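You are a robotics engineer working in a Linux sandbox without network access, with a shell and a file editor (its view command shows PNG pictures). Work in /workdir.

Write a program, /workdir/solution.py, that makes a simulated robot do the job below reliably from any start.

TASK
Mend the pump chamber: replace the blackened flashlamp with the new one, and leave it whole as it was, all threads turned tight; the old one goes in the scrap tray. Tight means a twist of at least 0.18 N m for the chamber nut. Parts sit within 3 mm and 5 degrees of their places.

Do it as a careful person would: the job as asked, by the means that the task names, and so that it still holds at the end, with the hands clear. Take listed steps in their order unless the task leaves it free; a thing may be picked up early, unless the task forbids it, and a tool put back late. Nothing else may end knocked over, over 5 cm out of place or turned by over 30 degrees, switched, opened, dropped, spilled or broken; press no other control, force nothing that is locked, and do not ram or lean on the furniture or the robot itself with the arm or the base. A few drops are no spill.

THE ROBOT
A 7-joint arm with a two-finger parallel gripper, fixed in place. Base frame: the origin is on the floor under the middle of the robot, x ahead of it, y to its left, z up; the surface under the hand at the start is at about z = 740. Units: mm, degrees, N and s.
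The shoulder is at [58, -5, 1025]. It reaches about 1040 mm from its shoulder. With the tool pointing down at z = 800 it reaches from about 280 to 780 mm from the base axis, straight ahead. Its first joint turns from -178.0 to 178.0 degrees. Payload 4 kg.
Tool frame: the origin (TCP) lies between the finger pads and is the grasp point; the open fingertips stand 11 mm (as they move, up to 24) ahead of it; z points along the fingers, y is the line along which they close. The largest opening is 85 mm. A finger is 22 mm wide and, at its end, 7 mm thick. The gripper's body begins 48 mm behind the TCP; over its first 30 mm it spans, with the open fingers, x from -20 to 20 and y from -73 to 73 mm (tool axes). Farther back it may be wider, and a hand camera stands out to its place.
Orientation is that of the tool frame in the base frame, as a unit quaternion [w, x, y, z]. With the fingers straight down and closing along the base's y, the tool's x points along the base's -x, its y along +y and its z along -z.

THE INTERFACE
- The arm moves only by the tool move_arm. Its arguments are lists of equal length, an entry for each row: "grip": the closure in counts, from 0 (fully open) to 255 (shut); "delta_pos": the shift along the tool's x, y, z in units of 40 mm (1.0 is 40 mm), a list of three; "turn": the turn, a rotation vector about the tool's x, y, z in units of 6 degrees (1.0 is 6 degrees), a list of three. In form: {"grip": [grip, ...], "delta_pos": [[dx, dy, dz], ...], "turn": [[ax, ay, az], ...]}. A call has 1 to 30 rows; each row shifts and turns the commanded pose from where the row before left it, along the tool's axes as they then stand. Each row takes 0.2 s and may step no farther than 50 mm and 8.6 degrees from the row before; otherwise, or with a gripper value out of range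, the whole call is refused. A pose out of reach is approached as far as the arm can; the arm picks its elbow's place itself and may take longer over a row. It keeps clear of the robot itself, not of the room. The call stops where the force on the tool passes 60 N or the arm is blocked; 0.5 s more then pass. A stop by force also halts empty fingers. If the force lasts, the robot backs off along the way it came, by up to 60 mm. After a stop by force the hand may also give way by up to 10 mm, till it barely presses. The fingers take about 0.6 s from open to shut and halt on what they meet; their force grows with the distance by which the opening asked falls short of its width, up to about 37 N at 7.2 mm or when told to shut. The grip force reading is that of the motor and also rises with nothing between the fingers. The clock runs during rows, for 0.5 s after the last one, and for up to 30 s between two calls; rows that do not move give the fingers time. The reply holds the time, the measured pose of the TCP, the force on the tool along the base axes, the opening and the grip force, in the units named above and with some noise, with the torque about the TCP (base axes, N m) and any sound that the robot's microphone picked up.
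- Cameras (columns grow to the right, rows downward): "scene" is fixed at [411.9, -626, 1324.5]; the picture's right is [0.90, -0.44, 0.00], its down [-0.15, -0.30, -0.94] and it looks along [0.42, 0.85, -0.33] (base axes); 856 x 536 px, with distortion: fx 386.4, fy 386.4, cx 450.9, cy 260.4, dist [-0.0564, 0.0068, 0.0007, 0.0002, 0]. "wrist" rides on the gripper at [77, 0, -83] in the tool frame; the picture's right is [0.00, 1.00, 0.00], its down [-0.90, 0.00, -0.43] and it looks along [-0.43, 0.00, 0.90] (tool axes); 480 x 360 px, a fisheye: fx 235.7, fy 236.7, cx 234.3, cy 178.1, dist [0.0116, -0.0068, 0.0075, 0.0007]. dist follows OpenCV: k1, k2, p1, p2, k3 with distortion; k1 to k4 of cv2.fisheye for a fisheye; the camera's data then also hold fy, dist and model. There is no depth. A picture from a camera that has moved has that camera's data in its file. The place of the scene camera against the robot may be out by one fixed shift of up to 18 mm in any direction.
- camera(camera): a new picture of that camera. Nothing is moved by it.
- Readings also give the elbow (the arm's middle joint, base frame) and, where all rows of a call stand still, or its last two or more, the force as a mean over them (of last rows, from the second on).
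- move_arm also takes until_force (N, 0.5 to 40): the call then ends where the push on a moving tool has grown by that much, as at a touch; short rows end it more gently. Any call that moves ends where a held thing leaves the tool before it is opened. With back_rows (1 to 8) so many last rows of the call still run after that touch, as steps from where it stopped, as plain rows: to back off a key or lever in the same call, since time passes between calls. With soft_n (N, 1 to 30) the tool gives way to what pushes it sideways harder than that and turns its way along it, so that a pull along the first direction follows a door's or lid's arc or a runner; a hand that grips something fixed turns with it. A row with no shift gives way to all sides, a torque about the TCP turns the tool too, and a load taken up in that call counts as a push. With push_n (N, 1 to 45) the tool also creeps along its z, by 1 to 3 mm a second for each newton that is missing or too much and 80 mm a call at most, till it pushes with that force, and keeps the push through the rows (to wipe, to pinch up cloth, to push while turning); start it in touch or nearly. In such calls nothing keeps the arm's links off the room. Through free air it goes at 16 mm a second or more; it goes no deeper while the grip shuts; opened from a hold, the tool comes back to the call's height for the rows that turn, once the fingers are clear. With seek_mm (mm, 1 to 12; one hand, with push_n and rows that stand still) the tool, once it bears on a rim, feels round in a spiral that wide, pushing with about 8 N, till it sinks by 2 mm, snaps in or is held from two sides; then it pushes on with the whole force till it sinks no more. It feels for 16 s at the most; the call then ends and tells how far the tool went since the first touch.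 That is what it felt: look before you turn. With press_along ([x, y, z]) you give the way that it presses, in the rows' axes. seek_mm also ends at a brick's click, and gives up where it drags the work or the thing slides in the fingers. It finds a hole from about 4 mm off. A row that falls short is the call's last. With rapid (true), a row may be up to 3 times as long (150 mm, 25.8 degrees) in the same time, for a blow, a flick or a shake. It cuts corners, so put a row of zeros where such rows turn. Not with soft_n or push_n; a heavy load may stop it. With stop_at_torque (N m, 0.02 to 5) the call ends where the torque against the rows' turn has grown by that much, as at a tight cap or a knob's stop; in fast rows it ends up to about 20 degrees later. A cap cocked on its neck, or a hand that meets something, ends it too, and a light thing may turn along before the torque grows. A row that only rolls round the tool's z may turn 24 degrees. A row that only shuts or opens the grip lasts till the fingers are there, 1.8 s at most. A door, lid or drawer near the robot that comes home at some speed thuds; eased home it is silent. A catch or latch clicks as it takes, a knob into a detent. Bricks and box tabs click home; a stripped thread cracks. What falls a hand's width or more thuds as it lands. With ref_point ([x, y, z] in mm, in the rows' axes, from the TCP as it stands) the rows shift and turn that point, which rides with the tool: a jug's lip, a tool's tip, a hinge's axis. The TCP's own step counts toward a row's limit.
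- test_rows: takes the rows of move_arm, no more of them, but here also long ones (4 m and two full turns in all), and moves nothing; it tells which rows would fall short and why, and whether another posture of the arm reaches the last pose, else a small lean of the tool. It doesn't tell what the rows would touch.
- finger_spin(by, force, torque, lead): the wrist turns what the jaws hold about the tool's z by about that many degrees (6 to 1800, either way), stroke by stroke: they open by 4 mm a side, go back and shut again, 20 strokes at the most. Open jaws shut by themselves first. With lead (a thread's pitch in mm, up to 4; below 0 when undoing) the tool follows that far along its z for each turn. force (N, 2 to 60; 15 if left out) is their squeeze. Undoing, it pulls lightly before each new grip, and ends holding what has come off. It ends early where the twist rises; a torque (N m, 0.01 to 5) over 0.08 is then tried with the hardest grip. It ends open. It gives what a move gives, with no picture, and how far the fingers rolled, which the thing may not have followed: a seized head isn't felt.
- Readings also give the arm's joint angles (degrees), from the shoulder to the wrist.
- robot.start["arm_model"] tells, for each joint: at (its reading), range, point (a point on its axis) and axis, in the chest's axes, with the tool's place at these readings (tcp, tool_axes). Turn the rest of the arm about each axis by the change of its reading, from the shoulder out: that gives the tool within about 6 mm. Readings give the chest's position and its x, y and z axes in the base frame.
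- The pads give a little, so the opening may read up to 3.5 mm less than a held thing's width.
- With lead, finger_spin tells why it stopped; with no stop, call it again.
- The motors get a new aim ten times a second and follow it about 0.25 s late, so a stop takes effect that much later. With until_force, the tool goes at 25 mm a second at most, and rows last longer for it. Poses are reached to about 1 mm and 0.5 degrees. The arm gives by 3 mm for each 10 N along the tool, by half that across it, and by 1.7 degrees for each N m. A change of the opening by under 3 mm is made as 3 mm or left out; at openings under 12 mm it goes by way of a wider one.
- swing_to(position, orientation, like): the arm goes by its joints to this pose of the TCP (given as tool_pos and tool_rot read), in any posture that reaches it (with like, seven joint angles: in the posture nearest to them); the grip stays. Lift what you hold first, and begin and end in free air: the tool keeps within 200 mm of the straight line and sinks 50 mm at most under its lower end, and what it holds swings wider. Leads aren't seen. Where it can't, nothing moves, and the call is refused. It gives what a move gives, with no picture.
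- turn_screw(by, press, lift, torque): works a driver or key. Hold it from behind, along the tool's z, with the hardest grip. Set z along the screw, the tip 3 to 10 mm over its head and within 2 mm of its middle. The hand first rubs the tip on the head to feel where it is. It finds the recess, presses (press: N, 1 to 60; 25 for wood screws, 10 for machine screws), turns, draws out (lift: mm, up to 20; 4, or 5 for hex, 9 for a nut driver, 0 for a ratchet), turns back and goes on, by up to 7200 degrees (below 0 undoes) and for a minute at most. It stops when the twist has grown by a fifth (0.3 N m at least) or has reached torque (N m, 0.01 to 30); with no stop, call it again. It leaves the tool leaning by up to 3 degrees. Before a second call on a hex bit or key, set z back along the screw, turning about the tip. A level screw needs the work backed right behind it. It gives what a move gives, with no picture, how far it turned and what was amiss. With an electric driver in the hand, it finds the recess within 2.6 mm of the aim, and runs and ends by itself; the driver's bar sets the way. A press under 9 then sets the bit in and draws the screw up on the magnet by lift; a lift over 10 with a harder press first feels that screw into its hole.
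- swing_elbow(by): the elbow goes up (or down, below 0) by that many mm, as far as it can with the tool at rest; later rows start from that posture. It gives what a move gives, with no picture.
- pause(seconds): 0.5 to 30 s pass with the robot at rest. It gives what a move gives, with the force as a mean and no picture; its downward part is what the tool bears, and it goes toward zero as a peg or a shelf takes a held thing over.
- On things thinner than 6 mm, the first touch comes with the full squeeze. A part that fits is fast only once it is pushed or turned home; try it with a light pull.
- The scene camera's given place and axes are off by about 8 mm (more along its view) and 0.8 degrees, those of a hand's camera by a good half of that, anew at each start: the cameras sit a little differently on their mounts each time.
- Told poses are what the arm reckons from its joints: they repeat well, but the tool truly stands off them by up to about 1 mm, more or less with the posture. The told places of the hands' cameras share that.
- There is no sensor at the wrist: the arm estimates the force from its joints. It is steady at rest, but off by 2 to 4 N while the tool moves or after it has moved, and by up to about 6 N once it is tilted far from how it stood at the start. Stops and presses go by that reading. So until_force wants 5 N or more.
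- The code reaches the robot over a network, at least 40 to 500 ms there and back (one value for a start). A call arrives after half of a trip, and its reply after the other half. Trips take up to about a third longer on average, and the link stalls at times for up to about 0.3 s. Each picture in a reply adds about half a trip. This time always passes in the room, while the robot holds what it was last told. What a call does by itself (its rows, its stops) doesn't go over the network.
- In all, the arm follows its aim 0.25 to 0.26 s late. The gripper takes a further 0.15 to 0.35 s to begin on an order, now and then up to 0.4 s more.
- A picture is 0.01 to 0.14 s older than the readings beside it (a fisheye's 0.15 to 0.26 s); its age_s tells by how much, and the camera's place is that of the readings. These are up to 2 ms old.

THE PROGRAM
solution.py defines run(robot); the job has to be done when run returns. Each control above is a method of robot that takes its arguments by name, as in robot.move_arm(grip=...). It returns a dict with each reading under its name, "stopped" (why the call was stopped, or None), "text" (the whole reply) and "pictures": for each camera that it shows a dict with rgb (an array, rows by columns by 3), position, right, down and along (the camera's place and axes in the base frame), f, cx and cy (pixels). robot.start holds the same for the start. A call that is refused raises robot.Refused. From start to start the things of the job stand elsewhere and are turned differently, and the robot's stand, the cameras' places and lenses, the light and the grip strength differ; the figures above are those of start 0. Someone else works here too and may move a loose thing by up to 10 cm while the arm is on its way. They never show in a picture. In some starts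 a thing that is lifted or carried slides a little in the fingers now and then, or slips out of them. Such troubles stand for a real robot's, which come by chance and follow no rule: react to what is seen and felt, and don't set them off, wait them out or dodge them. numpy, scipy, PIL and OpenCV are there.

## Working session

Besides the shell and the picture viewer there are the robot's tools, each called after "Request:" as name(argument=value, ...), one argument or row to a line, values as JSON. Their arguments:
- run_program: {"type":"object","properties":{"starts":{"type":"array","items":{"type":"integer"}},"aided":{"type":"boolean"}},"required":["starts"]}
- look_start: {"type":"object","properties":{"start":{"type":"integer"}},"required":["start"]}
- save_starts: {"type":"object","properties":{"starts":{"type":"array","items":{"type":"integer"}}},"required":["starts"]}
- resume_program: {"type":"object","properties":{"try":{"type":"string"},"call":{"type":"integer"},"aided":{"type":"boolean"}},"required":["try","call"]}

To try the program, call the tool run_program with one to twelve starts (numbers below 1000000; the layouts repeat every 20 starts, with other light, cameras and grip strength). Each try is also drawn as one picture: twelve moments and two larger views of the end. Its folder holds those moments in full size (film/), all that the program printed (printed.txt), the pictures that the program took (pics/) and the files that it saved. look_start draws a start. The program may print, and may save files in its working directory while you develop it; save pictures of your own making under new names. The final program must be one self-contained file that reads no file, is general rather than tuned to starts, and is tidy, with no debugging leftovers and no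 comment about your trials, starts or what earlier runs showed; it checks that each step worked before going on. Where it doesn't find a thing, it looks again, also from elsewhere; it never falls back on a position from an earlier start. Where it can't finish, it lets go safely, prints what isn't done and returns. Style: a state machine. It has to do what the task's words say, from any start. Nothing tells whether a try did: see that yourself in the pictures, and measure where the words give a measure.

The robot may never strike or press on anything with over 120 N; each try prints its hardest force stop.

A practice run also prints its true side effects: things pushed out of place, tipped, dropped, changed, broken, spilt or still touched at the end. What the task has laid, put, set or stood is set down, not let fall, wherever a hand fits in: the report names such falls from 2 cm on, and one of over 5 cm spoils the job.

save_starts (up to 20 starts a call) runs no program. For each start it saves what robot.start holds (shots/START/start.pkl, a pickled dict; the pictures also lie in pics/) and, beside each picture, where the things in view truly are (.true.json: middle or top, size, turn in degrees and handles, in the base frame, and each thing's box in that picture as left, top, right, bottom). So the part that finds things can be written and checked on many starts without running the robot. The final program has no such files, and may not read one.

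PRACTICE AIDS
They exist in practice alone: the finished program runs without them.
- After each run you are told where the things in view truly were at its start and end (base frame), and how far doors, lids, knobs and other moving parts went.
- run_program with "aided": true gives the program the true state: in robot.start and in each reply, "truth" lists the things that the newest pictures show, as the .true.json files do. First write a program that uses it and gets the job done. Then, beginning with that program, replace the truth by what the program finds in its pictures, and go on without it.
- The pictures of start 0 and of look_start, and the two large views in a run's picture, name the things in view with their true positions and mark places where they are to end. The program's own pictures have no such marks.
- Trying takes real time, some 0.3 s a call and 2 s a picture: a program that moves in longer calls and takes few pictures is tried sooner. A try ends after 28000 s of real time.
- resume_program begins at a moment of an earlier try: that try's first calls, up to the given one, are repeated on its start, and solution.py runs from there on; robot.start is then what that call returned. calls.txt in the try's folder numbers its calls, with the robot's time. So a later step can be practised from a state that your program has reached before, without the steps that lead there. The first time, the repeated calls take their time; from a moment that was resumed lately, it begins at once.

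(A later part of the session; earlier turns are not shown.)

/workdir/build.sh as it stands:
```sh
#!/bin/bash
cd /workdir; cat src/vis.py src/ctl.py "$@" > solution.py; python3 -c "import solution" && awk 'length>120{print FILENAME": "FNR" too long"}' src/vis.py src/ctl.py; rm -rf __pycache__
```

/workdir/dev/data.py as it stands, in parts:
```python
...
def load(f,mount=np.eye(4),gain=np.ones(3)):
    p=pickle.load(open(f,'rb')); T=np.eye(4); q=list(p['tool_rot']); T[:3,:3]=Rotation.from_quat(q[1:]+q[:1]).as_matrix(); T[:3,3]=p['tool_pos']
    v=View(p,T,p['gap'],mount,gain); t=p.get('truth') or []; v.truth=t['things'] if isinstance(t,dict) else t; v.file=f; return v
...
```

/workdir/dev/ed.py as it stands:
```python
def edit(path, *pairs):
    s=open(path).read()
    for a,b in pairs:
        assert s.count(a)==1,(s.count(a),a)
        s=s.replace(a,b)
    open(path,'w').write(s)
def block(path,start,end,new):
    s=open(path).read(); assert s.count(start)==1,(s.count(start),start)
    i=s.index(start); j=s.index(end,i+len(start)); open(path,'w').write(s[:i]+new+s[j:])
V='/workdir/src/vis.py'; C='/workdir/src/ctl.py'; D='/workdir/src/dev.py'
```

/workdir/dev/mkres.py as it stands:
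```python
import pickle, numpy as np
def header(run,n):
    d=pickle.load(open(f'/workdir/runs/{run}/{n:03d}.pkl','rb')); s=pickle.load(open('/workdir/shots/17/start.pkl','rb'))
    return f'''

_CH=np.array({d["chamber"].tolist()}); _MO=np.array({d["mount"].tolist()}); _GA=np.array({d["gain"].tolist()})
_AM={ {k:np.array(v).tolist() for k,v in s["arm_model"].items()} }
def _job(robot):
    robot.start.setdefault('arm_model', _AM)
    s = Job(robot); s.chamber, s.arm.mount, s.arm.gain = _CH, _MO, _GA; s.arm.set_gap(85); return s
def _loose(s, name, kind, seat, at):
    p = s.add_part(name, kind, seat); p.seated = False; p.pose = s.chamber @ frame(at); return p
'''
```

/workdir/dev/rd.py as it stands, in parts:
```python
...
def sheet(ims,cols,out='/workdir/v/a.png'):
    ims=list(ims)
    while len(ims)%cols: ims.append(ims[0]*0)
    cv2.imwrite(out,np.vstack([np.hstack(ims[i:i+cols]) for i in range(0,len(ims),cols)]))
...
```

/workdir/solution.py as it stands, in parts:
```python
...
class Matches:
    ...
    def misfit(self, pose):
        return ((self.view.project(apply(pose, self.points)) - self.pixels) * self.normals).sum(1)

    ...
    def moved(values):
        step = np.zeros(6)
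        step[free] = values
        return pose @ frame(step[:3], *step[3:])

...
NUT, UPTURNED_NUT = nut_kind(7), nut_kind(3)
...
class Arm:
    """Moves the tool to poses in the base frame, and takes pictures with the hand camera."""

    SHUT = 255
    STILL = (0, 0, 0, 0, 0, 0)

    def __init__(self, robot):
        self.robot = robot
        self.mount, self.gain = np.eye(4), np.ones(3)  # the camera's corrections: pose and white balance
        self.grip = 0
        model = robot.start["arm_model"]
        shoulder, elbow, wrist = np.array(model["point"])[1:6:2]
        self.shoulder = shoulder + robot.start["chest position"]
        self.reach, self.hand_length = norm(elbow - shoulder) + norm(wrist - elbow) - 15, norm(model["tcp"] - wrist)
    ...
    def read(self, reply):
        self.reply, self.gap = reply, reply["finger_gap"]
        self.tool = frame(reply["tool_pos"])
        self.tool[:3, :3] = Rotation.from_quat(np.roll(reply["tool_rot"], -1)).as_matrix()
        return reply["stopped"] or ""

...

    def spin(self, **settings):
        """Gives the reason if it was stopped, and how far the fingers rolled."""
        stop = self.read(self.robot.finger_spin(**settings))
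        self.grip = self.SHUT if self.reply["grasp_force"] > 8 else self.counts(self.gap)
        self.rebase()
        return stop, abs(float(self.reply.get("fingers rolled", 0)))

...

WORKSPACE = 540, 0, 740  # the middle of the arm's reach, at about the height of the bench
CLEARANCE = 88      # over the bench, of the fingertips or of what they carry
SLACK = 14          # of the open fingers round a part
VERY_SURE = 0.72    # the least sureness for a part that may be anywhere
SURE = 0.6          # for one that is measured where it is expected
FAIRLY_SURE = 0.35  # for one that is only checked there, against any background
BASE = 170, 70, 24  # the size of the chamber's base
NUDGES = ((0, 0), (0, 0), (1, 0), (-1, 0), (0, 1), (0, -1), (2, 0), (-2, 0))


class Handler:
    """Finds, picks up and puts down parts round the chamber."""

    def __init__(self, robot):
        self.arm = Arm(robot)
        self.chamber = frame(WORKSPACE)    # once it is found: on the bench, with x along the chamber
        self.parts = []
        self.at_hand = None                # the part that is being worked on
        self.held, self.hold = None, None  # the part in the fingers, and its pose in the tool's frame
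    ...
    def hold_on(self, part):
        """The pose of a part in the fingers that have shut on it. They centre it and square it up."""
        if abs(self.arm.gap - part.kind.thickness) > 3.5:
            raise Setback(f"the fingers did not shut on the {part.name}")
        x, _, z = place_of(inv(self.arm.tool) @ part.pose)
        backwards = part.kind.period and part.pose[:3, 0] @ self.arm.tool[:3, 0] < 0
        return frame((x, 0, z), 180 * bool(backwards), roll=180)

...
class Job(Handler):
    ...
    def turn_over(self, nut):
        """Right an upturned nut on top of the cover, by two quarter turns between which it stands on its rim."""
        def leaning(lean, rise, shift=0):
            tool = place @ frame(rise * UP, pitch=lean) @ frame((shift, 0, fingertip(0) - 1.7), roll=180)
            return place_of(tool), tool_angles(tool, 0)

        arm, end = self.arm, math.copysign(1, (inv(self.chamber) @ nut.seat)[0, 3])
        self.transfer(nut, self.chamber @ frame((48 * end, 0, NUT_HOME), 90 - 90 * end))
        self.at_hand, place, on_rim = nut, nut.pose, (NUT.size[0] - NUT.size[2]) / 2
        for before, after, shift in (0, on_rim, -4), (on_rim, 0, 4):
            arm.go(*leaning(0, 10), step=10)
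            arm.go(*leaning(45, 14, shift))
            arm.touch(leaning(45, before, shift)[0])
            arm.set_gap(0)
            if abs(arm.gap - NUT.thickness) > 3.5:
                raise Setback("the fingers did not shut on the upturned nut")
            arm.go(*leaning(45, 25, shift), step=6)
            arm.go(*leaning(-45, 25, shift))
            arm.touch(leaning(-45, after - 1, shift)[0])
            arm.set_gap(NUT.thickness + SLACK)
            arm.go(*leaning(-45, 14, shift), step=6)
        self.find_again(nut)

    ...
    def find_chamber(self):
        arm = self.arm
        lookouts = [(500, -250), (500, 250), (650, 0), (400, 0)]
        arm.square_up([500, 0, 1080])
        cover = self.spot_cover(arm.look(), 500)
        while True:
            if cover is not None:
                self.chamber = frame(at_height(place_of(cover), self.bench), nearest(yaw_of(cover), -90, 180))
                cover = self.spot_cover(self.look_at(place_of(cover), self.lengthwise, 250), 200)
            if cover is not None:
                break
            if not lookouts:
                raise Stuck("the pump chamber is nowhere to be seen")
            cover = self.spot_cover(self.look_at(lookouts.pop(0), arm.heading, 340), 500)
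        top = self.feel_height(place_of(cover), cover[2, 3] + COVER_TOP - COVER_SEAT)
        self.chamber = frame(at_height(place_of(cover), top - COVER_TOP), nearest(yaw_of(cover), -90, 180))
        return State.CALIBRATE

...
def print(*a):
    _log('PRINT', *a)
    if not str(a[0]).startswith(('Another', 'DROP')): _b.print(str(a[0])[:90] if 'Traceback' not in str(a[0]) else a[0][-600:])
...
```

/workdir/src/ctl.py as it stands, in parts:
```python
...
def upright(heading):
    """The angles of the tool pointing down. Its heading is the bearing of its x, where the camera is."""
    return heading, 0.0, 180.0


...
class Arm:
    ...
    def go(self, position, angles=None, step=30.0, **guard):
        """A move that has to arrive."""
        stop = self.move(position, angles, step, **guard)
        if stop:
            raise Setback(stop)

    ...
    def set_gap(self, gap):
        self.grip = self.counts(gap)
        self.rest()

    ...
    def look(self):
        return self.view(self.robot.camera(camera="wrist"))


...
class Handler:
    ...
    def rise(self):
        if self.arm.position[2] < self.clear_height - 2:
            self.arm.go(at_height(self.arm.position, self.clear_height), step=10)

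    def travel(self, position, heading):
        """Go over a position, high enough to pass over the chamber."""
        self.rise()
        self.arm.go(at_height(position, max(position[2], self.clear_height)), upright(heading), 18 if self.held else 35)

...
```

Request:
run_program(
  starts=[0,11,13,14,19],
  aided=true,
)

```text
start 0: the program ran to its end; ended at 957 s after 314 calls; force stops 0; side effects: none; picture: runs/034_start0/film.png
truly, at the start (base frame, mm): new flashlamp middle [567.0, -98.0, 746.0], turned 57.0 degrees; chamber cover middle [440.0, -20.0, 783.0], turned -90.0 degrees; chamber nut middle [440.0, 61.0, 808.0], turned -90.0 degrees; chamber nut middle [440.0, -101.0, 808.0], turned -90.0 degrees; scrap tray top [435.0, 219.0, 744.0], turned -53.0 degrees; scrap tray middle [435.0, 219.0, 751.0], turned -53.0 degrees; pump chamber leaflet middle [743.0, -136.0, 873.0], turned -92.0 degrees; microscope leaflet middle [751.0, 310.0, 873.0], turned 90.0 degrees; purple lens cap middle [537.0, 392.0, 746.0], turned -90.0 degrees; green lens cap middle [601.0, 392.0, 746.0], turned -90.0 degrees; red lens cap middle [473.0, 392.0, 746.0], turned -90.0 degrees; blue lens cap middle [409.0, 392.0, 746.0], turned -90.0 degrees
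truly, at the end (base frame, mm): new flashlamp middle [567.0, -98.0, 746.0], turned 57.0 degrees; chamber cover middle [440.0, -20.0, 783.0], turned -90.0 degrees; chamber nut middle [440.0, 61.0, 814.0], turned 102.0 degrees; chamber nut middle [440.0, -101.0, 814.0], turned -95.0 degrees; scrap tray top [435.0, 219.0, 744.0], turned -53.0 degrees; scrap tray middle [435.0, 219.0, 751.0], turned -53.0 degrees; blue lens cap middle [409.0, 392.0, 746.0], turned -90.0 degrees; red lens cap middle [473.0, 392.0, 746.0], turned -90.0 degrees; pump chamber leaflet middle [743.0, -136.0, 873.0], turned -92.0 degrees; yellow lens cap middle [345.0, 392.0, 746.0], turned -90.0 degrees; purple lens cap middle [537.0, 392.0, 746.0], turned -90.0 degrees; green lens cap middle [601.0, 392.0, 746.0], turned -90.0 degrees; microscope leaflet middle [751.0, 310.0, 873.0], turned 90.0 degrees
(3,) true-est [-1.2, -0.2, 0.2] yaw -55.0 tilt 180
(7,) true-est [-0.4, -0.2, 0.1] yaw 56.0 tilt 0
(3,) true-est [-0.7, -0.5, 0.2] yaw 77.0 tilt 180
(7,) true-est [-0.5, 0.2, 0.6] yaw 101.0 tilt 0

start 11: the program ran to its end; ended at 994 s after 322 calls; force stops 0; side effects: none; picture: runs/034_start11/film.png
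truly, at the start (base frame, mm): new flashlamp middle [652.0, -266.0, 746.0], turned 116.0 degrees; chamber cover middle [640.0, -70.0, 783.0], turned -90.0 degrees; chamber nut middle [640.0, 11.0, 808.0], turned -90.0 degrees; chamber nut middle [640.0, -151.0, 808.0], turned -90.0 degrees; scrap tray top [755.0, 207.0, 744.0], turned -75.0 degrees
truly, at the end (base frame, mm): new flashlamp middle [652.0, -266.0, 746.0], turned 116.0 degrees; chamber cover middle [640.0, -70.0, 783.0], turned -90.0 degrees; chamber nut middle [640.0, 11.0, 814.0], turned 154.0 degrees; chamber nut middle [640.0, -151.0, 814.0], turned -53.0 degrees; scrap tray middle [755.0, 207.0, 751.0], turned -75.0 degrees; pump chamber leaflet middle [941.0, -174.0, 873.0], turned -90.0 degrees; blue lens cap middle [609.0, 342.0, 746.0], turned -90.0 degrees; red lens cap middle [673.0, 342.0, 746.0], turned -90.0 degrees; yellow lens cap middle [545.0, 342.0, 746.0], turned -90.0 degrees; green lens cap middle [801.0, 342.0, 746.0], turned -90.0 degrees; microscope leaflet middle [951.0, 260.0, 873.0], turned 90.0 degrees
(3,) true-est [0.4, -0.2, 0.1] yaw -172.0 tilt 180
(7,) true-est [0.8, -0.7, 0.1] yaw -52.0 tilt 0
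(3,) true-est [0.5, -1.1, -0.1] yaw -124.0 tilt 180
(7,) true-est [0.3, -0.2, -0.1] yaw -56.0 tilt 0

start 13: the program ran to its end; ended at 931 s after 314 calls; force stops 0; side effects: none; picture: runs/034_start13/film.png
truly, at the start (base frame, mm): new flashlamp middle [566.0, 8.0, 746.0], turned -87.0 degrees; chamber cover middle [440.0, 30.0, 783.0], turned -90.0 degrees; chamber nut middle [440.0, 111.0, 808.0], turned -90.0 degrees; chamber nut middle [440.0, -51.0, 808.0], turned -90.0 degrees; scrap tray top [501.0, 294.0, 744.0], turned -98.0 degrees; scrap tray middle [501.0, 294.0, 751.0], turned -98.0 degrees; blue lens cap middle [409.0, 442.0, 746.0], turned -90.0 degrees; red lens cap middle [473.0, 442.0, 746.0], turned -90.0 degrees; yellow lens cap middle [345.0, 442.0, 746.0], turned -90.0 degrees
truly, at the end (base frame, mm): new flashlamp middle [566.0, 8.0, 746.0], turned -87.0 degrees; chamber cover middle [440.0, 30.0, 783.0], turned -90.0 degrees; chamber nut middle [440.0, 111.0, 814.0], turned -70.0 degrees; chamber nut middle [440.0, -51.0, 814.0], turned -173.0 degrees; scrap tray middle [501.0, 294.0, 751.0], turned -98.0 degrees; pump chamber leaflet middle [731.0, -75.0, 873.0], turned -93.0 degrees; blue lens cap middle [409.0, 442.0, 746.0], turned -90.0 degrees; red lens cap middle [473.0, 442.0, 746.0], turned -90.0 degrees; yellow lens cap middle [345.0, 442.0, 746.0], turned -90.0 degrees; green lens cap middle [601.0, 442.0, 746.0], turned -90.0 degrees; microscope leaflet middle [751.0, 360.0, 873.0], turned 90.0 degrees
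(3,) true-est [0.8, -0.4, 0.5] yaw -74.0 tilt 180
(7,) true-est [0.5, 0.1, 0.8] yaw -144.0 tilt 0
(3,) true-est [-0.2, -0.4, 0.5] yaw 72.0 tilt 180
(7,) true-est [0.0, -0.1, 0.5] yaw 80.0 tilt 0

start 14: the program ran to its end; ended at 966 s after 295 calls; force stops 0; side effects: none; picture: runs/034_start14/film.png
truly, at the start (base frame, mm): new flashlamp middle [720.0, -61.0, 746.0], turned -96.0 degrees; chamber cover middle [590.0, 30.0, 783.0], turned -90.0 degrees; chamber nut middle [590.0, 111.0, 808.0], turned -90.0 degrees; chamber nut middle [590.0, -51.0, 808.0], turned -90.0 degrees; scrap tray top [700.0, 263.0, 744.0], turned -87.0 degrees; pump chamber leaflet middle [877.0, -77.0, 873.0], turned -93.0 degrees
truly, at the end (base frame, mm): new flashlamp middle [720.0, -61.0, 746.0], turned -96.0 degrees; chamber cover middle [590.0, 30.0, 783.0], turned -90.0 degrees; chamber nut middle [590.0, 76.0, 814.0], turned -180.0 degrees; chamber nut middle [590.0, -51.0, 814.0], turned 51.0 degrees; scrap tray top [700.0, 263.0, 744.0], turned -87.0 degrees; scrap tray middle [700.0, 263.0, 751.0], turned -87.0 degrees; pump chamber leaflet middle [877.0, -77.0, 873.0], turned -93.0 degrees; blue lens cap middle [559.0, 442.0, 746.0], turned -90.0 degrees; red lens cap middle [623.0, 442.0, 746.0], turned -90.0 degrees; yellow lens cap middle [495.0, 442.0, 746.0], turned -90.0 degrees; purple lens cap middle [687.0, 442.0, 746.0], turned -90.0 degrees
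(3,) true-est [-0.1, 1.1, -0.2] yaw 52.0 tilt 180
(7,) true-est [0.0, 1.5, -0.1] yaw 81.0 tilt 0
SETBACK stopped in row 7: the held thing left the tool; the commanded pose is now the meas
(3,) true-est [-0.4, 0.7, -0.0] yaw -21.0 tilt 180
SETBACK stopped in row 6: the held thing left the tool; the commanded pose is now the meas
olution.py", line 1291, in _run
    except Setback as e: print('SETBACK '+str(e)); s.recover()
                                                   ~~~~~~~~~^^
  File "solution.py", line 1254, in g
    r = f(self, *a, **k); after(self, r, *a, **k); return r
  File "solution.py", line 1188, in recover
    self.find_again(self.at_hand)
    ~~~~~~~~~~~~~~~^^^^^^^^^^^^^^
  File "solution.py", line 705, in find_again
    self.find(part)
    ~~~~~~~~~^^^^^^
  File "solution.py", line 663, in find
    raise Stuck(f"the {part.name} is nowhere to be seen")
<run_path>.Stuck: the nut is nowhere to be seen

start 19: the program ran to its end; ended at 992 s after 312 calls; force stops 0; side effects: none; picture: runs/034_start19/film.png
truly, at the start (base frame, mm): new flashlamp middle [665.0, -132.0, 746.0], turned 81.0 degrees; chamber cover middle [540.0, -70.0, 783.0], turned -90.0 degrees; chamber nut middle [540.0, 11.0, 808.0], turned -90.0 degrees; chamber nut middle [540.0, -151.0, 808.0], turned -90.0 degrees; scrap tray top [669.0, 148.0, 744.0], turned -102.0 degrees
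truly, at the end (base frame, mm): new flashlamp middle [665.0, -132.0, 746.0], turned 81.0 degrees; chamber cover middle [540.0, -70.0, 783.0], turned -90.0 degrees; chamber nut middle [540.0, 11.0, 814.0], turned 82.0 degrees; chamber nut middle [540.0, -151.0, 814.0], turned -22.0 degrees; scrap tray top [669.0, 148.0, 744.0], turned -102.0 degrees; scrap tray middle [669.0, 148.0, 751.0], turned -102.0 degrees; pump chamber leaflet middle [831.0, -183.0, 873.0], turned -92.0 degrees; blue lens cap middle [509.0, 342.0, 746.0], turned -90.0 degrees; red lens cap middle [573.0, 342.0, 746.0], turned -90.0 degrees; purple lens cap middle [637.0, 342.0, 746.0], turned -90.0 degrees; green lens cap middle [701.0, 342.0, 746.0], turned -90.0 degrees; microscope leaflet middle [851.0, 260.0, 873.0], turned 90.0 degrees
(3,) true-est [-0.4, 0.1, 0.0] yaw 8.0 tilt 180
(7,) true-est [0.4, 0.8, 1.1] yaw 128.0 tilt 0
(3,) true-est [0.3, 0.0, 0.6] yaw 125.0 tilt 180
(7,) true-est [-0.0, 0.1, 0.4] yaw -127.0 tilt 0
```

```bash
cd /workdir; grep -B5 -A4 "STOP stopped" runs/034_start14/log.txt | cut -c1-170; tail -32 runs/034_start14/calls.txt | head -22 | tr '\n' ';'
```

```text
  821.5 spin -162.0 ('', 162.0) [590.2, 110.4, 834.1] 38.8 0.0
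  833.3 sees approach nut loose #47 True q 1.0 shift [-0.12, -0.44] true-est [-0.3, 1.2, -1.2] yaw 1.0 tilt 0
  837.2 sees approach nut loose #48 True q 0.98 shift [-0.13, -0.17] true-est [-0.2, 1.4, -1.2] yaw 1.0 tilt 0
  839.1 sees pick_up nut loose #49 True q 0.97 shift [-0.02, 0.5] true-est [-0.2, 0.9, -1.2] yaw 1.0 tilt 0
  842.8 hold nut #50 [-0.47, 19.6] pitch 0.0 z 94.8 None true-est [-1.0, 1.0, -1.3] yaw 1.0 tilt 0
  844.8 STOP stopped in row 7: the held thing left the tool; the commanded pose is now the measured one
  844.8 PRINT SETBACK stopped in row 7: the held thing left the tool; the commanded pose is now the measured one
  856.3 nearby nut (7,) #53 [-39.06, 1.57, 63.67] [-0.0, 2.29, -1.58] q 0.7 true-est [-0.3, 0.9, 3.8] yaw -21.0 tilt 180
  856.3 nearby nut (3,) #53 [-39.17, 1.74, 67.52] [-0.0, 2.55, -1.87] q 0.91 true-est [-0.4, 0.7, -0.0] yaw -21.0 tilt 180
  856.3 found nut #53 [-39.17, 1.74, 67.52] 89.99 true-est [-0.4, 0.7, -0.0] yaw -21.0 tilt 180
--
  887.6 lower nut True dz -0.21
  892.8 sees transfer nut loose #60 True q 0.98 shift [0.56, 0.49] true-est [-1.3, 0.4, -0.5] yaw 159.0 tilt 180
  901.6 touch False [-0.49, 0.18, 0.5] [-0.1, 1.0, 0.5]
  914.8 touch False [-0.44, 0.12, 0.86] [1.0, 2.0, -1.3]
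  926.5 touch False [0.0, 0.33, 0.26] [0.3, 1.5, -0.3]
  929.6 STOP stopped in row 6: the held thing left the tool; the commanded pose is now the measured one
  929.6 PRINT SETBACK stopped in row 6: the held thing left the tool; the commanded pose is now the measured one
  932.0 STOP stopped in row 1: the held thing left the tool; the commanded pose is now the measured one
  943.2 nearby nut (7,) #63 [-40.98, -1.13, 53.88] [0.0, -4.21, -0.23] q 0.46 true-est [0.4, 5.9, 19.6] yaw -180.0 tilt 90
  943.2 nearby nut (3,) #63 [-42.66, -1.31, 57.04] [0.0, -6.53, 16.26] q 0.46 true-est [0.6, 4.2, 16.5] yaw -180.0 tilt 90
  965.0 PRINT Traceback (most recent call last):
  File "solution.py", line 1290, in _run
264 914.8 s move_arm;265 916.4 s move_arm;266 917.9 s move_arm;267 920.3 s move_arm;268 922.8 s move_arm;269 925.2 s move_arm;270 926.5 s move_arm;271 928.1 s move_arm;272 929.6 s move_arm;273 931.5 s move_arm;274 932.0 s move_arm;275 933.2 s move_arm;276 937.2 s move_arm;277 939.3 s move_arm;278 939.4 s camera;279 941.3 s move_arm;280 941.5 s camera;281 943.2 s move_arm;282 943.4 s camera;283 945.8 s move_arm;284 946.0 s camera;285 947.8 s move_arm;
```

```bash
cd /workdir/dev && python3 - <<'E'
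from ed import *
block(C,'WORKSPACE = 540','class Handler:','''WORKSPACE = 540, 0, 740  # the middle of the arm's reach, at about the height of the bench
CLEARANCE = 88           # over the bench, of the fingertips or of what they carry
SLACK = 14               # of the open fingers round a part
VERY_SURE = 0.72         # the least sureness for a part that may be anywhere
SURE = 0.6               # for one that is measured where it is expected
FAIRLY_SURE = 0.35       # for one that is only checked there, against any background
BASE = 170, 70, 24       # the size of the chamber's base
NUDGES = (0, 0), (0, 0), (1, 0), (-1, 0), (0, 1), (0, -1), (2, 0), (-2, 0)  # of a part that won't go into its seat


''')
edit(C,('''    def spin(self, **settings):''','''    def has(self, kind):
        """Whether the shut fingers stand as far apart as on a part of this kind."""
        return abs(self.gap - kind.thickness) < 3.5

    def spin(self, **settings):'''),
('if abs(self.arm.gap - part.kind.thickness) > 3.5:','if not self.arm.has(part.kind):'),
('if abs(arm.gap - NUT.thickness) > 3.5:','if not arm.has(NUT):'),
('''        lookouts = [(500, -250), (500, 250), (650, 0), (400, 0)]
''','''        lookouts = [np.add(WORKSPACE[:2], side) for side in ((-40, -250), (-40, 250), (110, 0), (-140, 0))]
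'''),
)
E
cd ..; ./build.sh; python3 - <<'E'
import ast,collections,re
s=open('/workdir/solution.py').read(); t=ast.parse(s)
names=[n.name for n in ast.walk(t) if isinstance(n,(ast.FunctionDef,ast.ClassDef))]+[n.id for n in ast.walk(t) if isinstance(n,ast.Name) and isinstance(n.ctx,ast.Store)]+[a.asname or a.name for n in ast.walk(t) if isinstance(n,(ast.Import,ast.ImportFrom)) for a in n.names]+[n.attr for n in ast.walk(t) if isinstance(n,ast.Attribute) and isinstance(n.ctx,ast.Store)]
print([n for n in set(names) if len(re.findall(r'\b'+n+r'\b',s,re.I))<2])
for f in ast.walk(t):
    if isinstance(f,ast.FunctionDef):
        used={n.id for n in ast.walk(f) if isinstance(n,ast.Name) and isinstance(n.ctx,ast.Load)}
        st={n.id for n in ast.walk(f) if isinstance(n,ast.Name) and isinstance(n.ctx,ast.Store)}|{a.arg for a in f.args.args}
        if st-used-{'_'}: print(f.name,st-used)
E
grep -n "3\.5" solution.py; wc -l solution.py; grep -n -i "truth\|open(\|start [0-9]\|trial\|debug" solution.py
```

```text
[]
sees {'self'}
542:        return abs(self.gap - kind.thickness) < 3.5
794:        if arm.gap < kind.thickness - 3.5:
867:        if part and arm.gap < part.kind.thickness - 3.5:
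877:COVER_TOP, COVER_SEAT, REFLECTOR_SEAT, LAMP_SEAT, NUT_LOOSE, NUT_HOME, TRAY_FLOOR = 61, 43.5, 39, 40, 74, 68, 4
1231 solution.py
275:        trial = moved(values)
276:        return np.concatenate([found.misfit(trial) for found in matches] + [values / doubt[free]])
```

```bash
cd /workdir/dev && python3 - <<'E'
from ed import *
edit(C,('''        return abs(self.gap - kind.thickness) < 3.5
''','''        return abs(self.gap - kind.thickness) < self.PAD_GIVE

    def has_lost(self, kind):
        return self.gap < kind.thickness - self.PAD_GIVE
'''),
('    SHUT = 255\n','    SHUT = 255\n    PAD_GIVE = 3.5\n'),
('if arm.gap < kind.thickness - 3.5:','if arm.has_lost(kind):'),
('if part and arm.gap < part.kind.thickness - 3.5:','if part and arm.has_lost(part.kind):'),
)
edit(V,('''        trial = moved(values)
        return np.concatenate([found.misfit(trial) for''','''        guess = moved(values)
        return np.concatenate([found.misfit(guess) for'''))
E
cd ..; ./build.sh; md5sum solution.py
```

```text
ab14dee07b1b48fcf7e49953472bc5e9  solution.py
```

Request:
run_program(
  starts=[111,112,113,114,115,116,117,118,119,120,121,122],
)

```text
start 111: the program ran to its end; ended at 1685 s after 428 calls; force stops 0; side effects: none; picture: runs/035_start111/film.png
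truly, at the start (base frame, mm): new flashlamp middle [652.0, -266.0, 746.0], turned 116.0 degrees; chamber cover middle [640.0, -70.0, 783.0], turned -90.0 degrees; chamber nut middle [640.0, 11.0, 808.0], turned -90.0 degrees; chamber nut middle [640.0, -151.0, 808.0], turned -90.0 degrees; scrap tray top [755.0, 207.0, 744.0], turned -75.0 degrees; yellow lens cap middle [545.0, 342.0, 746.0], turned -90.0 degrees; blue lens cap middle [609.0, 342.0, 746.0], turned -90.0 degrees; red lens cap middle [673.0, 342.0, 746.0], turned -90.0 degrees; purple lens cap middle [737.0, 342.0, 746.0], turned -90.0 degrees
truly, at the end (base frame, mm): chamber cover middle [640.0, -70.0, 783.0], turned -90.0 degrees; chamber nut middle [640.0, 11.0, 808.0], turned 2.0 degrees; chamber nut middle [640.0, -151.0, 808.0], turned 143.0 degrees; blackened flashlamp middle [752.0, 206.0, 750.0], turned -75.0 degrees; scrap tray top [755.0, 207.0, 744.0], turned -75.0 degrees; pump chamber leaflet middle [941.0, -174.0, 873.0], turned -90.0 degrees; scrap tray middle [755.0, 207.0, 751.0], turned -75.0 degrees
The new lamp is in, the chamber is shut and tight, and the old lamp is in the scrap tray.

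start 112: the program ran to its end; ended at 1650 s after 431 calls; force stops 0; side effects: none; picture: runs/035_start112/film.png
truly, at the start (base frame, mm): new flashlamp middle [661.0, -85.0, 746.0], turned 175.0 degrees; chamber cover middle [540.0, -70.0, 783.0], turned -90.0 degrees; chamber nut middle [540.0, 11.0, 808.0], turned -90.0 degrees; chamber nut middle [540.0, -151.0, 808.0], turned -90.0 degrees; scrap tray top [638.0, 200.0, 744.0], turned -68.0 degrees; yellow lens cap middle [445.0, 342.0, 746.0], turned -90.0 degrees; blue lens cap middle [509.0, 342.0, 746.0], turned -90.0 degrees; scrap tray middle [638.0, 200.0, 751.0], turned -68.0 degrees; red lens cap middle [573.0, 342.0, 746.0], turned -90.0 degrees; purple lens cap middle [637.0, 342.0, 746.0], turned -90.0 degrees; green lens cap middle [701.0, 342.0, 746.0], turned -90.0 degrees
truly, at the end (base frame, mm): chamber cover middle [540.0, -70.0, 783.0], turned -90.0 degrees; chamber nut middle [540.0, 11.0, 808.0], turned 42.0 degrees; chamber nut middle [540.0, -151.0, 808.0], turned 2.0 degrees; blackened flashlamp middle [636.0, 199.0, 750.0], turned -68.0 degrees; scrap tray top [638.0, 200.0, 744.0], turned -68.0 degrees; scrap tray middle [638.0, 200.0, 751.0], turned -68.0 degrees; pump chamber leaflet middle [844.0, -181.0, 873.0], turned -89.0 degrees
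The new lamp is in, the chamber is shut and tight, and the old lamp is in the scrap tray.

start 113: the program ran to its end; ended at 1552 s after 437 calls; force stops 0; side effects: none; picture: runs/035_start113/film.png
truly, at the start (base frame, mm): new flashlamp middle [566.0, 8.0, 746.0], turned -87.0 degrees; chamber cover middle [440.0, 30.0, 783.0], turned -90.0 degrees; chamber nut middle [440.0, 111.0, 808.0], turned -90.0 degrees; chamber nut middle [440.0, -51.0, 808.0], turned -90.0 degrees; scrap tray top [501.0, 294.0, 744.0], turned -98.0 degrees; scrap tray middle [501.0, 294.0, 751.0], turned -98.0 degrees; blue lens cap middle [409.0, 442.0, 746.0], turned -90.0 degrees; yellow lens cap middle [345.0, 442.0, 746.0], turned -90.0 degrees; red lens cap middle [473.0, 442.0, 746.0], turned -90.0 degrees; purple lens cap middle [537.0, 442.0, 746.0], turned -90.0 degrees
truly, at the end (base frame, mm): chamber cover middle [440.0, 30.0, 783.0], turned -90.0 degrees; chamber nut middle [440.0, 111.0, 808.0], turned 86.0 degrees; chamber nut middle [440.0, -51.0, 808.0], turned 42.0 degrees; blackened flashlamp middle [500.0, 295.0, 750.0], turned -98.0 degrees; scrap tray top [501.0, 294.0, 744.0], turned -98.0 degrees; scrap tray middle [501.0, 294.0, 751.0], turned -98.0 degrees; pump chamber leaflet middle [731.0, -75.0, 873.0], turned -93.0 degrees
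The new lamp is in, the chamber is shut and tight, and the old lamp is in the scrap tray.

start 114: the program ran to its end; ended at 1594 s after 439 calls; force stops 0; side effects: none; picture: runs/035_start114/film.png
truly, at the start (base frame, mm): new flashlamp middle [720.0, -61.0, 746.0], turned -96.0 degrees; chamber cover middle [590.0, 30.0, 783.0], turned -90.0 degrees; chamber nut middle [590.0, 111.0, 808.0], turned -90.0 degrees; chamber nut middle [590.0, -51.0, 808.0], turned -90.0 degrees; scrap tray top [700.0, 263.0, 744.0], turned -87.0 degrees
truly, at the end (base frame, mm): chamber cover middle [590.0, 30.0, 783.0], turned -90.0 degrees; chamber nut middle [590.0, 111.0, 808.0], turned -17.0 degrees; chamber nut middle [590.0, -51.0, 808.0], turned 2.0 degrees; blackened flashlamp middle [696.0, 263.0, 750.0], turned -87.0 degrees; scrap tray top [700.0, 263.0, 744.0], turned -87.0 degrees; scrap tray middle [700.0, 263.0, 751.0], turned -87.0 degrees; pump chamber leaflet middle [877.0, -77.0, 873.0], turned -93.0 degrees
The new lamp is in, the chamber is shut and tight, and the old lamp is in the scrap tray.

start 115: the program ran to its end; ended at 1580 s after 430 calls; force stops 0; side effects: none; picture: runs/035_start115/film.png
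truly, at the start (base frame, mm): new flashlamp middle [489.0, -276.0, 746.0], turned 58.0 degrees; chamber cover middle [540.0, -20.0, 783.0], turned -90.0 degrees; chamber nut middle [540.0, 61.0, 808.0], turned -90.0 degrees; chamber nut middle [540.0, -101.0, 808.0], turned -90.0 degrees; scrap tray top [616.0, 217.0, 744.0], turned -63.0 degrees; scrap tray middle [616.0, 217.0, 751.0], turned -63.0 degrees
truly, at the end (base frame, mm): chamber cover middle [540.0, -20.0, 783.0], turned -90.0 degrees; chamber nut middle [540.0, 61.0, 808.0], turned 41.0 degrees; chamber nut middle [540.0, -101.0, 808.0], turned -2.0 degrees; blackened flashlamp middle [618.0, 218.0, 750.0], turned -63.0 degrees; scrap tray top [616.0, 217.0, 744.0], turned -63.0 degrees; scrap tray middle [616.0, 217.0, 751.0], turned -63.0 degrees; pump chamber leaflet middle [825.0, -135.0, 873.0], turned -88.0 degrees
The new lamp is in, the chamber is shut and tight, and the old lamp is in the scrap tray.

start 116: the program ran to its end; ended at 1512 s after 426 calls; force stops 0; side effects: none; picture: runs/035_start116/film.png
truly, at the start (base frame, mm): new flashlamp middle [479.0, -173.0, 746.0], turned 36.0 degrees; chamber cover middle [490.0, -20.0, 783.0], turned -90.0 degrees; chamber nut middle [490.0, 61.0, 808.0], turned -90.0 degrees; chamber nut middle [490.0, -101.0, 808.0], turned -90.0 degrees; scrap tray top [555.0, 221.0, 744.0], turned -70.0 degrees; scrap tray middle [555.0, 221.0, 751.0], turned -70.0 degrees
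truly, at the end (base frame, mm): chamber cover middle [490.0, -20.0, 783.0], turned -90.0 degrees; chamber nut middle [490.0, 61.0, 808.0], turned 63.0 degrees; chamber nut middle [490.0, -101.0, 808.0], turned 23.0 degrees; blackened flashlamp middle [558.0, 222.0, 750.0], turned -70.0 degrees; scrap tray top [555.0, 221.0, 744.0], turned -70.0 degrees; scrap tray middle [555.0, 221.0, 751.0], turned -70.0 degrees; pump chamber leaflet middle [806.0, -141.0, 873.0], turned -88.0 degrees
The new lamp is in, the chamber is shut and tight, and the old lamp is in the scrap tray.

start 117: the program ran to its end; ended at 1671 s after 430 calls; force stops 0; side effects: none; picture: runs/035_start117/film.png
truly, at the start (base frame, mm): new flashlamp middle [381.0, -110.0, 746.0], turned -5.0 degrees; chamber cover middle [440.0, 30.0, 783.0], turned -90.0 degrees; chamber nut middle [440.0, 111.0, 808.0], turned -90.0 degrees; chamber nut middle [440.0, -51.0, 808.0], turned -90.0 degrees; scrap tray top [540.0, 169.0, 744.0], turned -83.0 degrees; pump chamber leaflet middle [738.0, -79.0, 873.0], turned -89.0 degrees
truly, at the end (base frame, mm): chamber cover middle [440.0, 30.0, 783.0], turned -90.0 degrees; chamber nut middle [440.0, 111.0, 808.0], turned 87.0 degrees; chamber nut middle [440.0, -51.0, 808.0], turned 41.0 degrees; blackened flashlamp middle [542.0, 169.0, 750.0], turned -83.0 degrees; scrap tray top [540.0, 169.0, 744.0], turned -83.0 degrees; scrap tray middle [540.0, 169.0, 751.0], turned -83.0 degrees; pump chamber leaflet middle [738.0, -79.0, 873.0], turned -89.0 degrees
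The new lamp is in, the chamber is shut and tight, and the old lamp is in the scrap tray.

start 118: the program ran to its end; ended at 1794 s after 470 calls; force stops 0; side effects: none; picture: runs/035_start118/film.png
truly, at the start (base frame, mm): new flashlamp middle [571.0, 36.0, 746.0], turned 134.0 degrees; chamber cover middle [440.0, -20.0, 783.0], turned -90.0 degrees; chamber nut middle [440.0, 61.0, 808.0], turned -90.0 degrees; chamber nut middle [440.0, -101.0, 808.0], turned -90.0 degrees; scrap tray top [561.0, 256.0, 744.0], turned -67.0 degrees; scrap tray middle [561.0, 256.0, 751.0], turned -67.0 degrees; blue lens cap middle [409.0, 392.0, 746.0], turned -90.0 degrees; red lens cap middle [473.0, 392.0, 746.0], turned -90.0 degrees; yellow lens cap middle [345.0, 392.0, 746.0], turned -90.0 degrees; purple lens cap middle [537.0, 392.0, 746.0], turned -90.0 degrees; green lens cap middle [601.0, 392.0, 746.0], turned -90.0 degrees; microscope leaflet middle [751.0, 310.0, 873.0], turned 90.0 degrees
truly, at the end (base frame, mm): chamber cover middle [440.0, -20.0, 783.0], turned -90.0 degrees; chamber nut middle [440.0, 61.0, 808.0], turned 81.0 degrees; chamber nut middle [440.0, -101.0, 808.0], turned 20.0 degrees; blackened flashlamp middle [560.0, 256.0, 750.0], turned -67.0 degrees; scrap tray top [561.0, 256.0, 744.0], turned -67.0 degrees; pump chamber leaflet middle [744.0, -135.0, 873.0], turned -90.0 degrees; scrap tray middle [561.0, 256.0, 751.0], turned -67.0 degrees
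Another go to put back the reflector: stopped in row 8: the held thing left the tool; the commanded pose is now the measured one
Another go to put back the reflector: stopped in row 5: the held thing left the tool; the commanded pose is now the measured one
The new lamp is in, the chamber is shut and tight, and the old lamp is in the scrap tray.

start 119: the program ran to its end; ended at 1578 s after 425 calls; force stops 0; side effects: none; picture: runs/035_start119/film.png
truly, at the start (base frame, mm): new flashlamp middle [665.0, -132.0, 746.0], turned 81.0 degrees; chamber cover middle [540.0, -70.0, 783.0], turned -90.0 degrees; chamber nut middle [540.0, 11.0, 808.0], turned -90.0 degrees; chamber nut middle [540.0, -151.0, 808.0], turned -90.0 degrees; scrap tray top [669.0, 148.0, 744.0], turned -102.0 degrees; scrap tray middle [669.0, 148.0, 751.0], turned -102.0 degrees; yellow lens cap middle [445.0, 342.0, 746.0], turned -90.0 degrees; blue lens cap middle [509.0, 342.0, 746.0], turned -90.0 degrees; red lens cap middle [573.0, 342.0, 746.0], turned -90.0 degrees
truly, at the end (base frame, mm): chamber cover middle [539.0, -71.0, 783.0], turned -90.0 degrees; chamber nut middle [540.0, 11.0, 808.0], turned 40.0 degrees; chamber nut middle [540.0, -151.0, 808.0], turned 1.0 degrees; blackened flashlamp middle [675.0, 146.0, 750.0], turned -103.0 degrees; scrap tray top [669.0, 148.0, 744.0], turned -102.0 degrees; scrap tray middle [669.0, 148.0, 751.0], turned -102.0 degrees; pump chamber leaflet middle [831.0, -183.0, 873.0], turned -92.0 degrees
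The new lamp is in, the chamber is shut and tight, and the old lamp is in the scrap tray.

start 120: the program ran to its end; ended at 1688 s after 427 calls; force stops 0; side effects: none; picture: runs/035_start120/film.png
truly, at the start (base frame, mm): new flashlamp middle [567.0, -98.0, 746.0], turned 57.0 degrees; chamber cover middle [440.0, -20.0, 783.0], turned -90.0 degrees; chamber nut middle [440.0, 61.0, 808.0], turned -90.0 degrees; chamber nut middle [440.0, -101.0, 808.0], turned -90.0 degrees; scrap tray top [435.0, 219.0, 744.0], turned -53.0 degrees
truly, at the end (base frame, mm): chamber cover middle [441.0, -20.0, 783.0], turned -90.0 degrees; chamber nut middle [440.0, 61.0, 808.0], turned 81.0 degrees; chamber nut middle [440.0, -101.0, 808.0], turned 20.0 degrees; blackened flashlamp middle [434.0, 218.0, 750.0], turned -53.0 degrees; scrap tray top [435.0, 219.0, 744.0], turned -53.0 degrees; scrap tray middle [435.0, 219.0, 751.0], turned -53.0 degrees; pump chamber leaflet middle [743.0, -136.0, 873.0], turned -92.0 degrees
The new lamp is in, the chamber is shut and tight, and the old lamp is in the scrap tray.

start 121: the program ran to its end; ended at 1691 s after 461 calls; force stops 0; side effects: none; picture: runs/035_start121/film.png
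truly, at the start (base frame, mm): new flashlamp middle [486.0, -323.0, 746.0], turned 136.0 degrees; chamber cover middle [490.0, -20.0, 783.0], turned -90.0 degrees; chamber nut middle [490.0, 61.0, 808.0], turned -90.0 degrees; chamber nut middle [490.0, -101.0, 808.0], turned -90.0 degrees; scrap tray top [581.0, 213.0, 744.0], turned -119.0 degrees; pump chamber leaflet middle [778.0, -122.0, 873.0], turned -90.0 degrees; scrap tray middle [581.0, 213.0, 751.0], turned -119.0 degrees
truly, at the end (base frame, mm): chamber cover middle [490.0, -20.0, 783.0], turned -90.0 degrees; chamber nut middle [490.0, 61.0, 808.0], turned 59.0 degrees; chamber nut middle [490.0, -101.0, 808.0], turned -53.0 degrees; blackened flashlamp middle [580.0, 214.0, 750.0], turned -119.0 degrees; scrap tray top [581.0, 213.0, 744.0], turned -119.0 degrees; scrap tray middle [581.0, 213.0, 751.0], turned -119.0 degrees; pump chamber leaflet middle [778.0, -122.0, 873.0], turned -90.0 degrees
The new lamp is in, the chamber is shut and tight, and the old lamp is in the scrap tray.

start 122: the program ran to its end; ended at 1548 s after 428 calls; force stops 0; side effects: none; picture: runs/035_start122/film.png
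truly, at the start (base frame, mm): new flashlamp middle [585.0, -15.0, 746.0], turned 114.0 degrees; chamber cover middle [490.0, -20.0, 783.0], turned -90.0 degrees; chamber nut middle [490.0, 61.0, 808.0], turned -90.0 degrees; chamber nut middle [490.0, -101.0, 808.0], turned -90.0 degrees; scrap tray top [573.0, 225.0, 744.0], turned -107.0 degrees; blue lens cap middle [459.0, 392.0, 746.0], turned -90.0 degrees; yellow lens cap middle [395.0, 392.0, 746.0], turned -90.0 degrees; red lens cap middle [523.0, 392.0, 746.0], turned -90.0 degrees; scrap tray middle [573.0, 225.0, 751.0], turned -107.0 degrees; purple lens cap middle [587.0, 392.0, 746.0], turned -90.0 degrees; green lens cap middle [651.0, 392.0, 746.0], turned -90.0 degrees; microscope leaflet middle [801.0, 310.0, 873.0], turned 90.0 degrees
truly, at the end (base frame, mm): chamber cover middle [490.0, -20.0, 783.0], turned -90.0 degrees; chamber nut middle [490.0, 61.0, 808.0], turned 62.0 degrees; chamber nut middle [490.0, -101.0, 808.0], turned 23.0 degrees; blackened flashlamp middle [575.0, 224.0, 750.0], turned -107.0 degrees; scrap tray top [573.0, 225.0, 744.0], turned -107.0 degrees; scrap tray middle [573.0, 225.0, 751.0], turned -107.0 degrees; pump chamber leaflet middle [782.0, -125.0, 873.0], turned -92.0 degrees
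The new lamp is in, the chamber is shut and tight, and the old lamp is in the scrap tray.
```

```bash
cd /workdir; cp solution.py dev/final_a.py; ls runs/035_start118/pics | head -4; ls runs/035_start118/pics | wc -l; cat runs/035_start118/pics/$(ls runs/035_start118/pics | grep json | sed -n 60p) | tr -d ' \n' | cut -c1-500; echo; grep -c camera runs/035_*/calls.txt | tr '\n' ' '; tail -2 runs/035_start121/calls.txt
```

```text
000_scene.json
000_scene.png
000_wrist.json
000_wrist.png
238
{"position":[518.4,92.3,934.3],"right":[0.7158,0.6983,-0.0026],"down":[0.6314,-0.6456,0.4296],"along":[0.2982,-0.3091,-0.9031],"f":235.7,"cx":234.3,"cy":178.1,"fy":236.7,"dist":[0.0116,-0.0068,0.0075,0.0007],"model":"fisheye","age_s":0.211}

runs/035_start111/calls.txt:105 runs/035_start112/calls.txt:105 runs/035_start113/calls.txt:105 runs/035_start114/calls.txt:108 runs/035_start115/calls.txt:105 runs/035_start116/calls.txt:104 runs/035_start117/calls.txt:103 runs/035_start118/calls.txt:117 runs/035_start119/calls.txt:105 runs/035_start120/calls.txt:105 runs/035_start121/calls.txt:111 runs/035_start122/calls.txt:104 460 1690.9 s move_arm
461 1691.1 s camera
```

```bash
cd /workdir/dev; cat > inside.py <<'E'
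# contact sheet of what is inside the chamber: new lamp after release, reflector after release
import glob,json,sys,cv2,numpy as np
from rd import sheet
ims=[]
for d in sorted(glob.glob(f'/workdir/runs/{sys.argv[1]}_*')):
    P=[]
    for f in sorted(glob.glob(d+'/pics/*_wrist.json')):
        j=json.load(open(f)); dn,al=np.array(j['down']),np.array(j['along']); x=-.903*dn-.43*al; z=-.43*dn+.903*al
        P.append((f[:-4]+'png',np.array(j['position'])-77*x+83*z))
    c=(P[4][1]+P[8][1])/2
    low=[np.hypot(*(p-c)[:2])<14 and p[2]<812 for _,p in P]
    up=[i for i in range(1,len(P)) if low[i-1] and not low[i] and P[i][1][2]<856]
    for i in up[-3:-1]:
        im=cv2.imread(P[i][0])[40:340,160:310].copy(); cv2.putText(im,d[-3:],(3,14),0,.5,(255,0,0)); ims.append(im)
sheet(ims,8)
E
python3 inside.py 035
python3 - <<'E'
import sys; sys.path.insert(0,'/workdir/dev')
from mkres import header
open('/workdir/src/exp4.py','w').write(header('032_start41',100)+'''
def _run(robot):
    s=_job(robot); a=s.arm
    for y in (61,-101):
        p=np.array([490.,y,808+19])
        def yaw():
            T=[t for t in a.look().truth if 'nut' in t['name'] and 'centre' in t]; return min(T,key=lambda t:norm(t['centre']-p))['yaw']
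        s.travel(p,0); a.set_gap(40); a.go(p,step=3); out=[yaw()]
        for tq in 0.2,0.3,0.4:
            a.go(p,upright(0)); st,r=a.spin(by=90,force=37,lead=1.0,torque=tq); print(f'y {y} asked {tq}: yaw {out[0]}->{yaw()} rolled {r} {st[:50]}')
        a.set_gap(40); s.rise()
''')
E
cd ..; ./build.sh src/dev.py src/exp4.py
```

```text
(no output)
```

View /workdir/v/a.png

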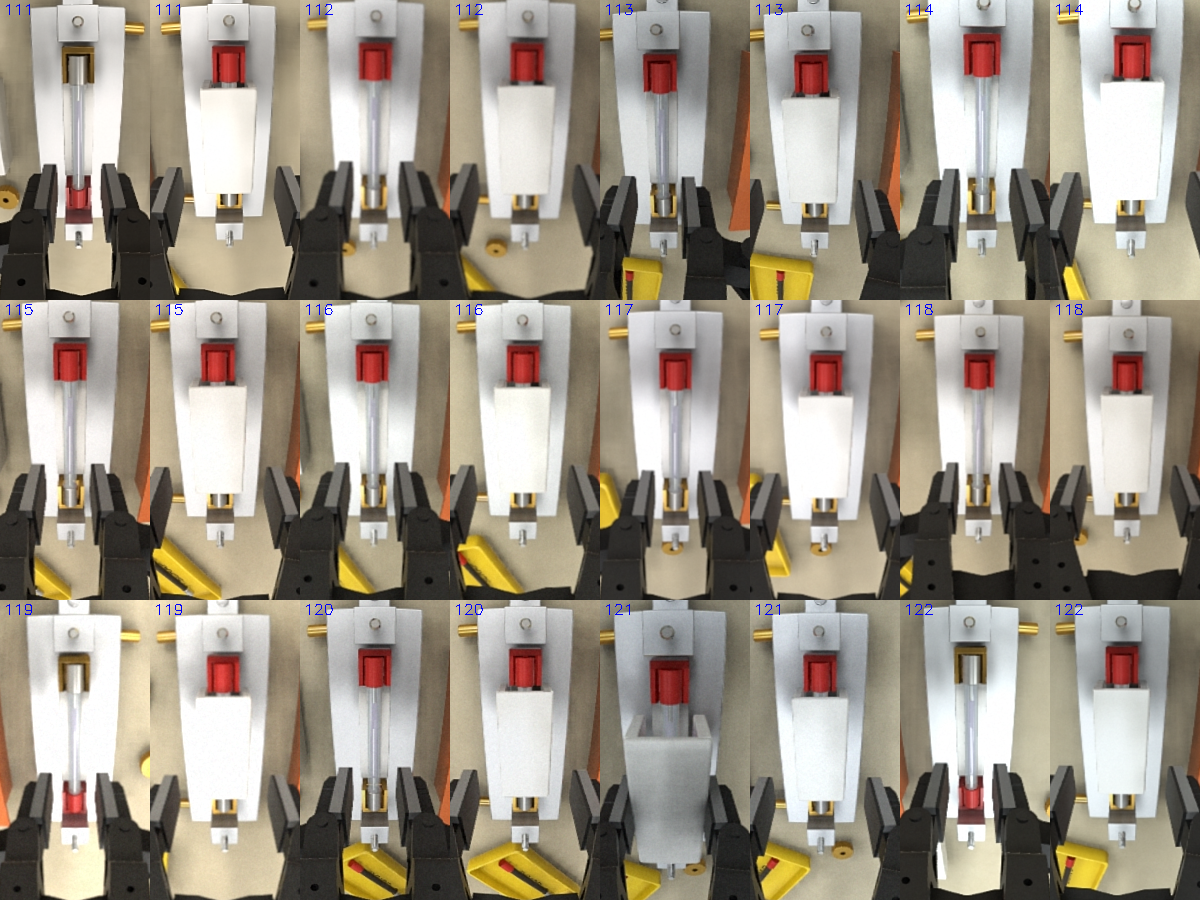

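Request:
resume_program(
  try="035_start121",
  call=461,
  aided=true,
)

```text
start 121: the program ran to its end; ended at 1830 s after 32 calls; force stops 0; side effects: none; picture: runs/036_start121/film.png
truly, at the start (base frame, mm): new flashlamp middle [486.0, -323.0, 746.0], turned 136.0 degrees; chamber cover middle [490.0, -20.0, 783.0], turned -90.0 degrees; chamber nut middle [490.0, 61.0, 808.0], turned -90.0 degrees; chamber nut middle [490.0, -101.0, 808.0], turned -90.0 degrees; scrap tray top [581.0, 213.0, 744.0], turned -119.0 degrees; pump chamber leaflet middle [778.0, -122.0, 873.0], turned -90.0 degrees; scrap tray middle [581.0, 213.0, 751.0], turned -119.0 degrees
truly, at the end (base frame, mm): chamber cover middle [490.0, -20.0, 783.0], turned -90.0 degrees; chamber nut middle [490.0, 61.0, 808.0], turned 56.0 degrees; chamber nut middle [490.0, -101.0, 808.0], turned -55.0 degrees; blackened flashlamp middle [580.0, 214.0, 750.0], turned -119.0 degrees; scrap tray top [581.0, 213.0, 744.0], turned -119.0 degrees; pump chamber leaflet middle [778.0, -122.0, 873.0], turned -90.0 degrees; scrap tray middle [581.0, 213.0, 751.0], turned -119.0 degrees
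y 61 asked 0.2: yaw 59.0->58.0 rolled 63.0 the twist at the wrist rose to the torque asked
y 61 asked 0.3: yaw 59.0->57.0 rolled 90.0 
y 61 asked 0.4: yaw 59.0->56.0 rolled 90.0 
y -101 asked 0.2: yaw -53.0->-54.0 rolled 90.0 
y -101 asked 0.3: yaw -53.0->-54.0 rolled 1.0 the twist at the wrist rose to the torque as
y -101 asked 0.4: yaw -53.0->-55.0 rolled 90.0
```

```bash
cd /workdir; ./build.sh; md5sum solution.py dev/final_a.py
```

```text
ab14dee07b1b48fcf7e49953472bc5e9  solution.py
ab14dee07b1b48fcf7e49953472bc5e9  dev/final_a.py
```

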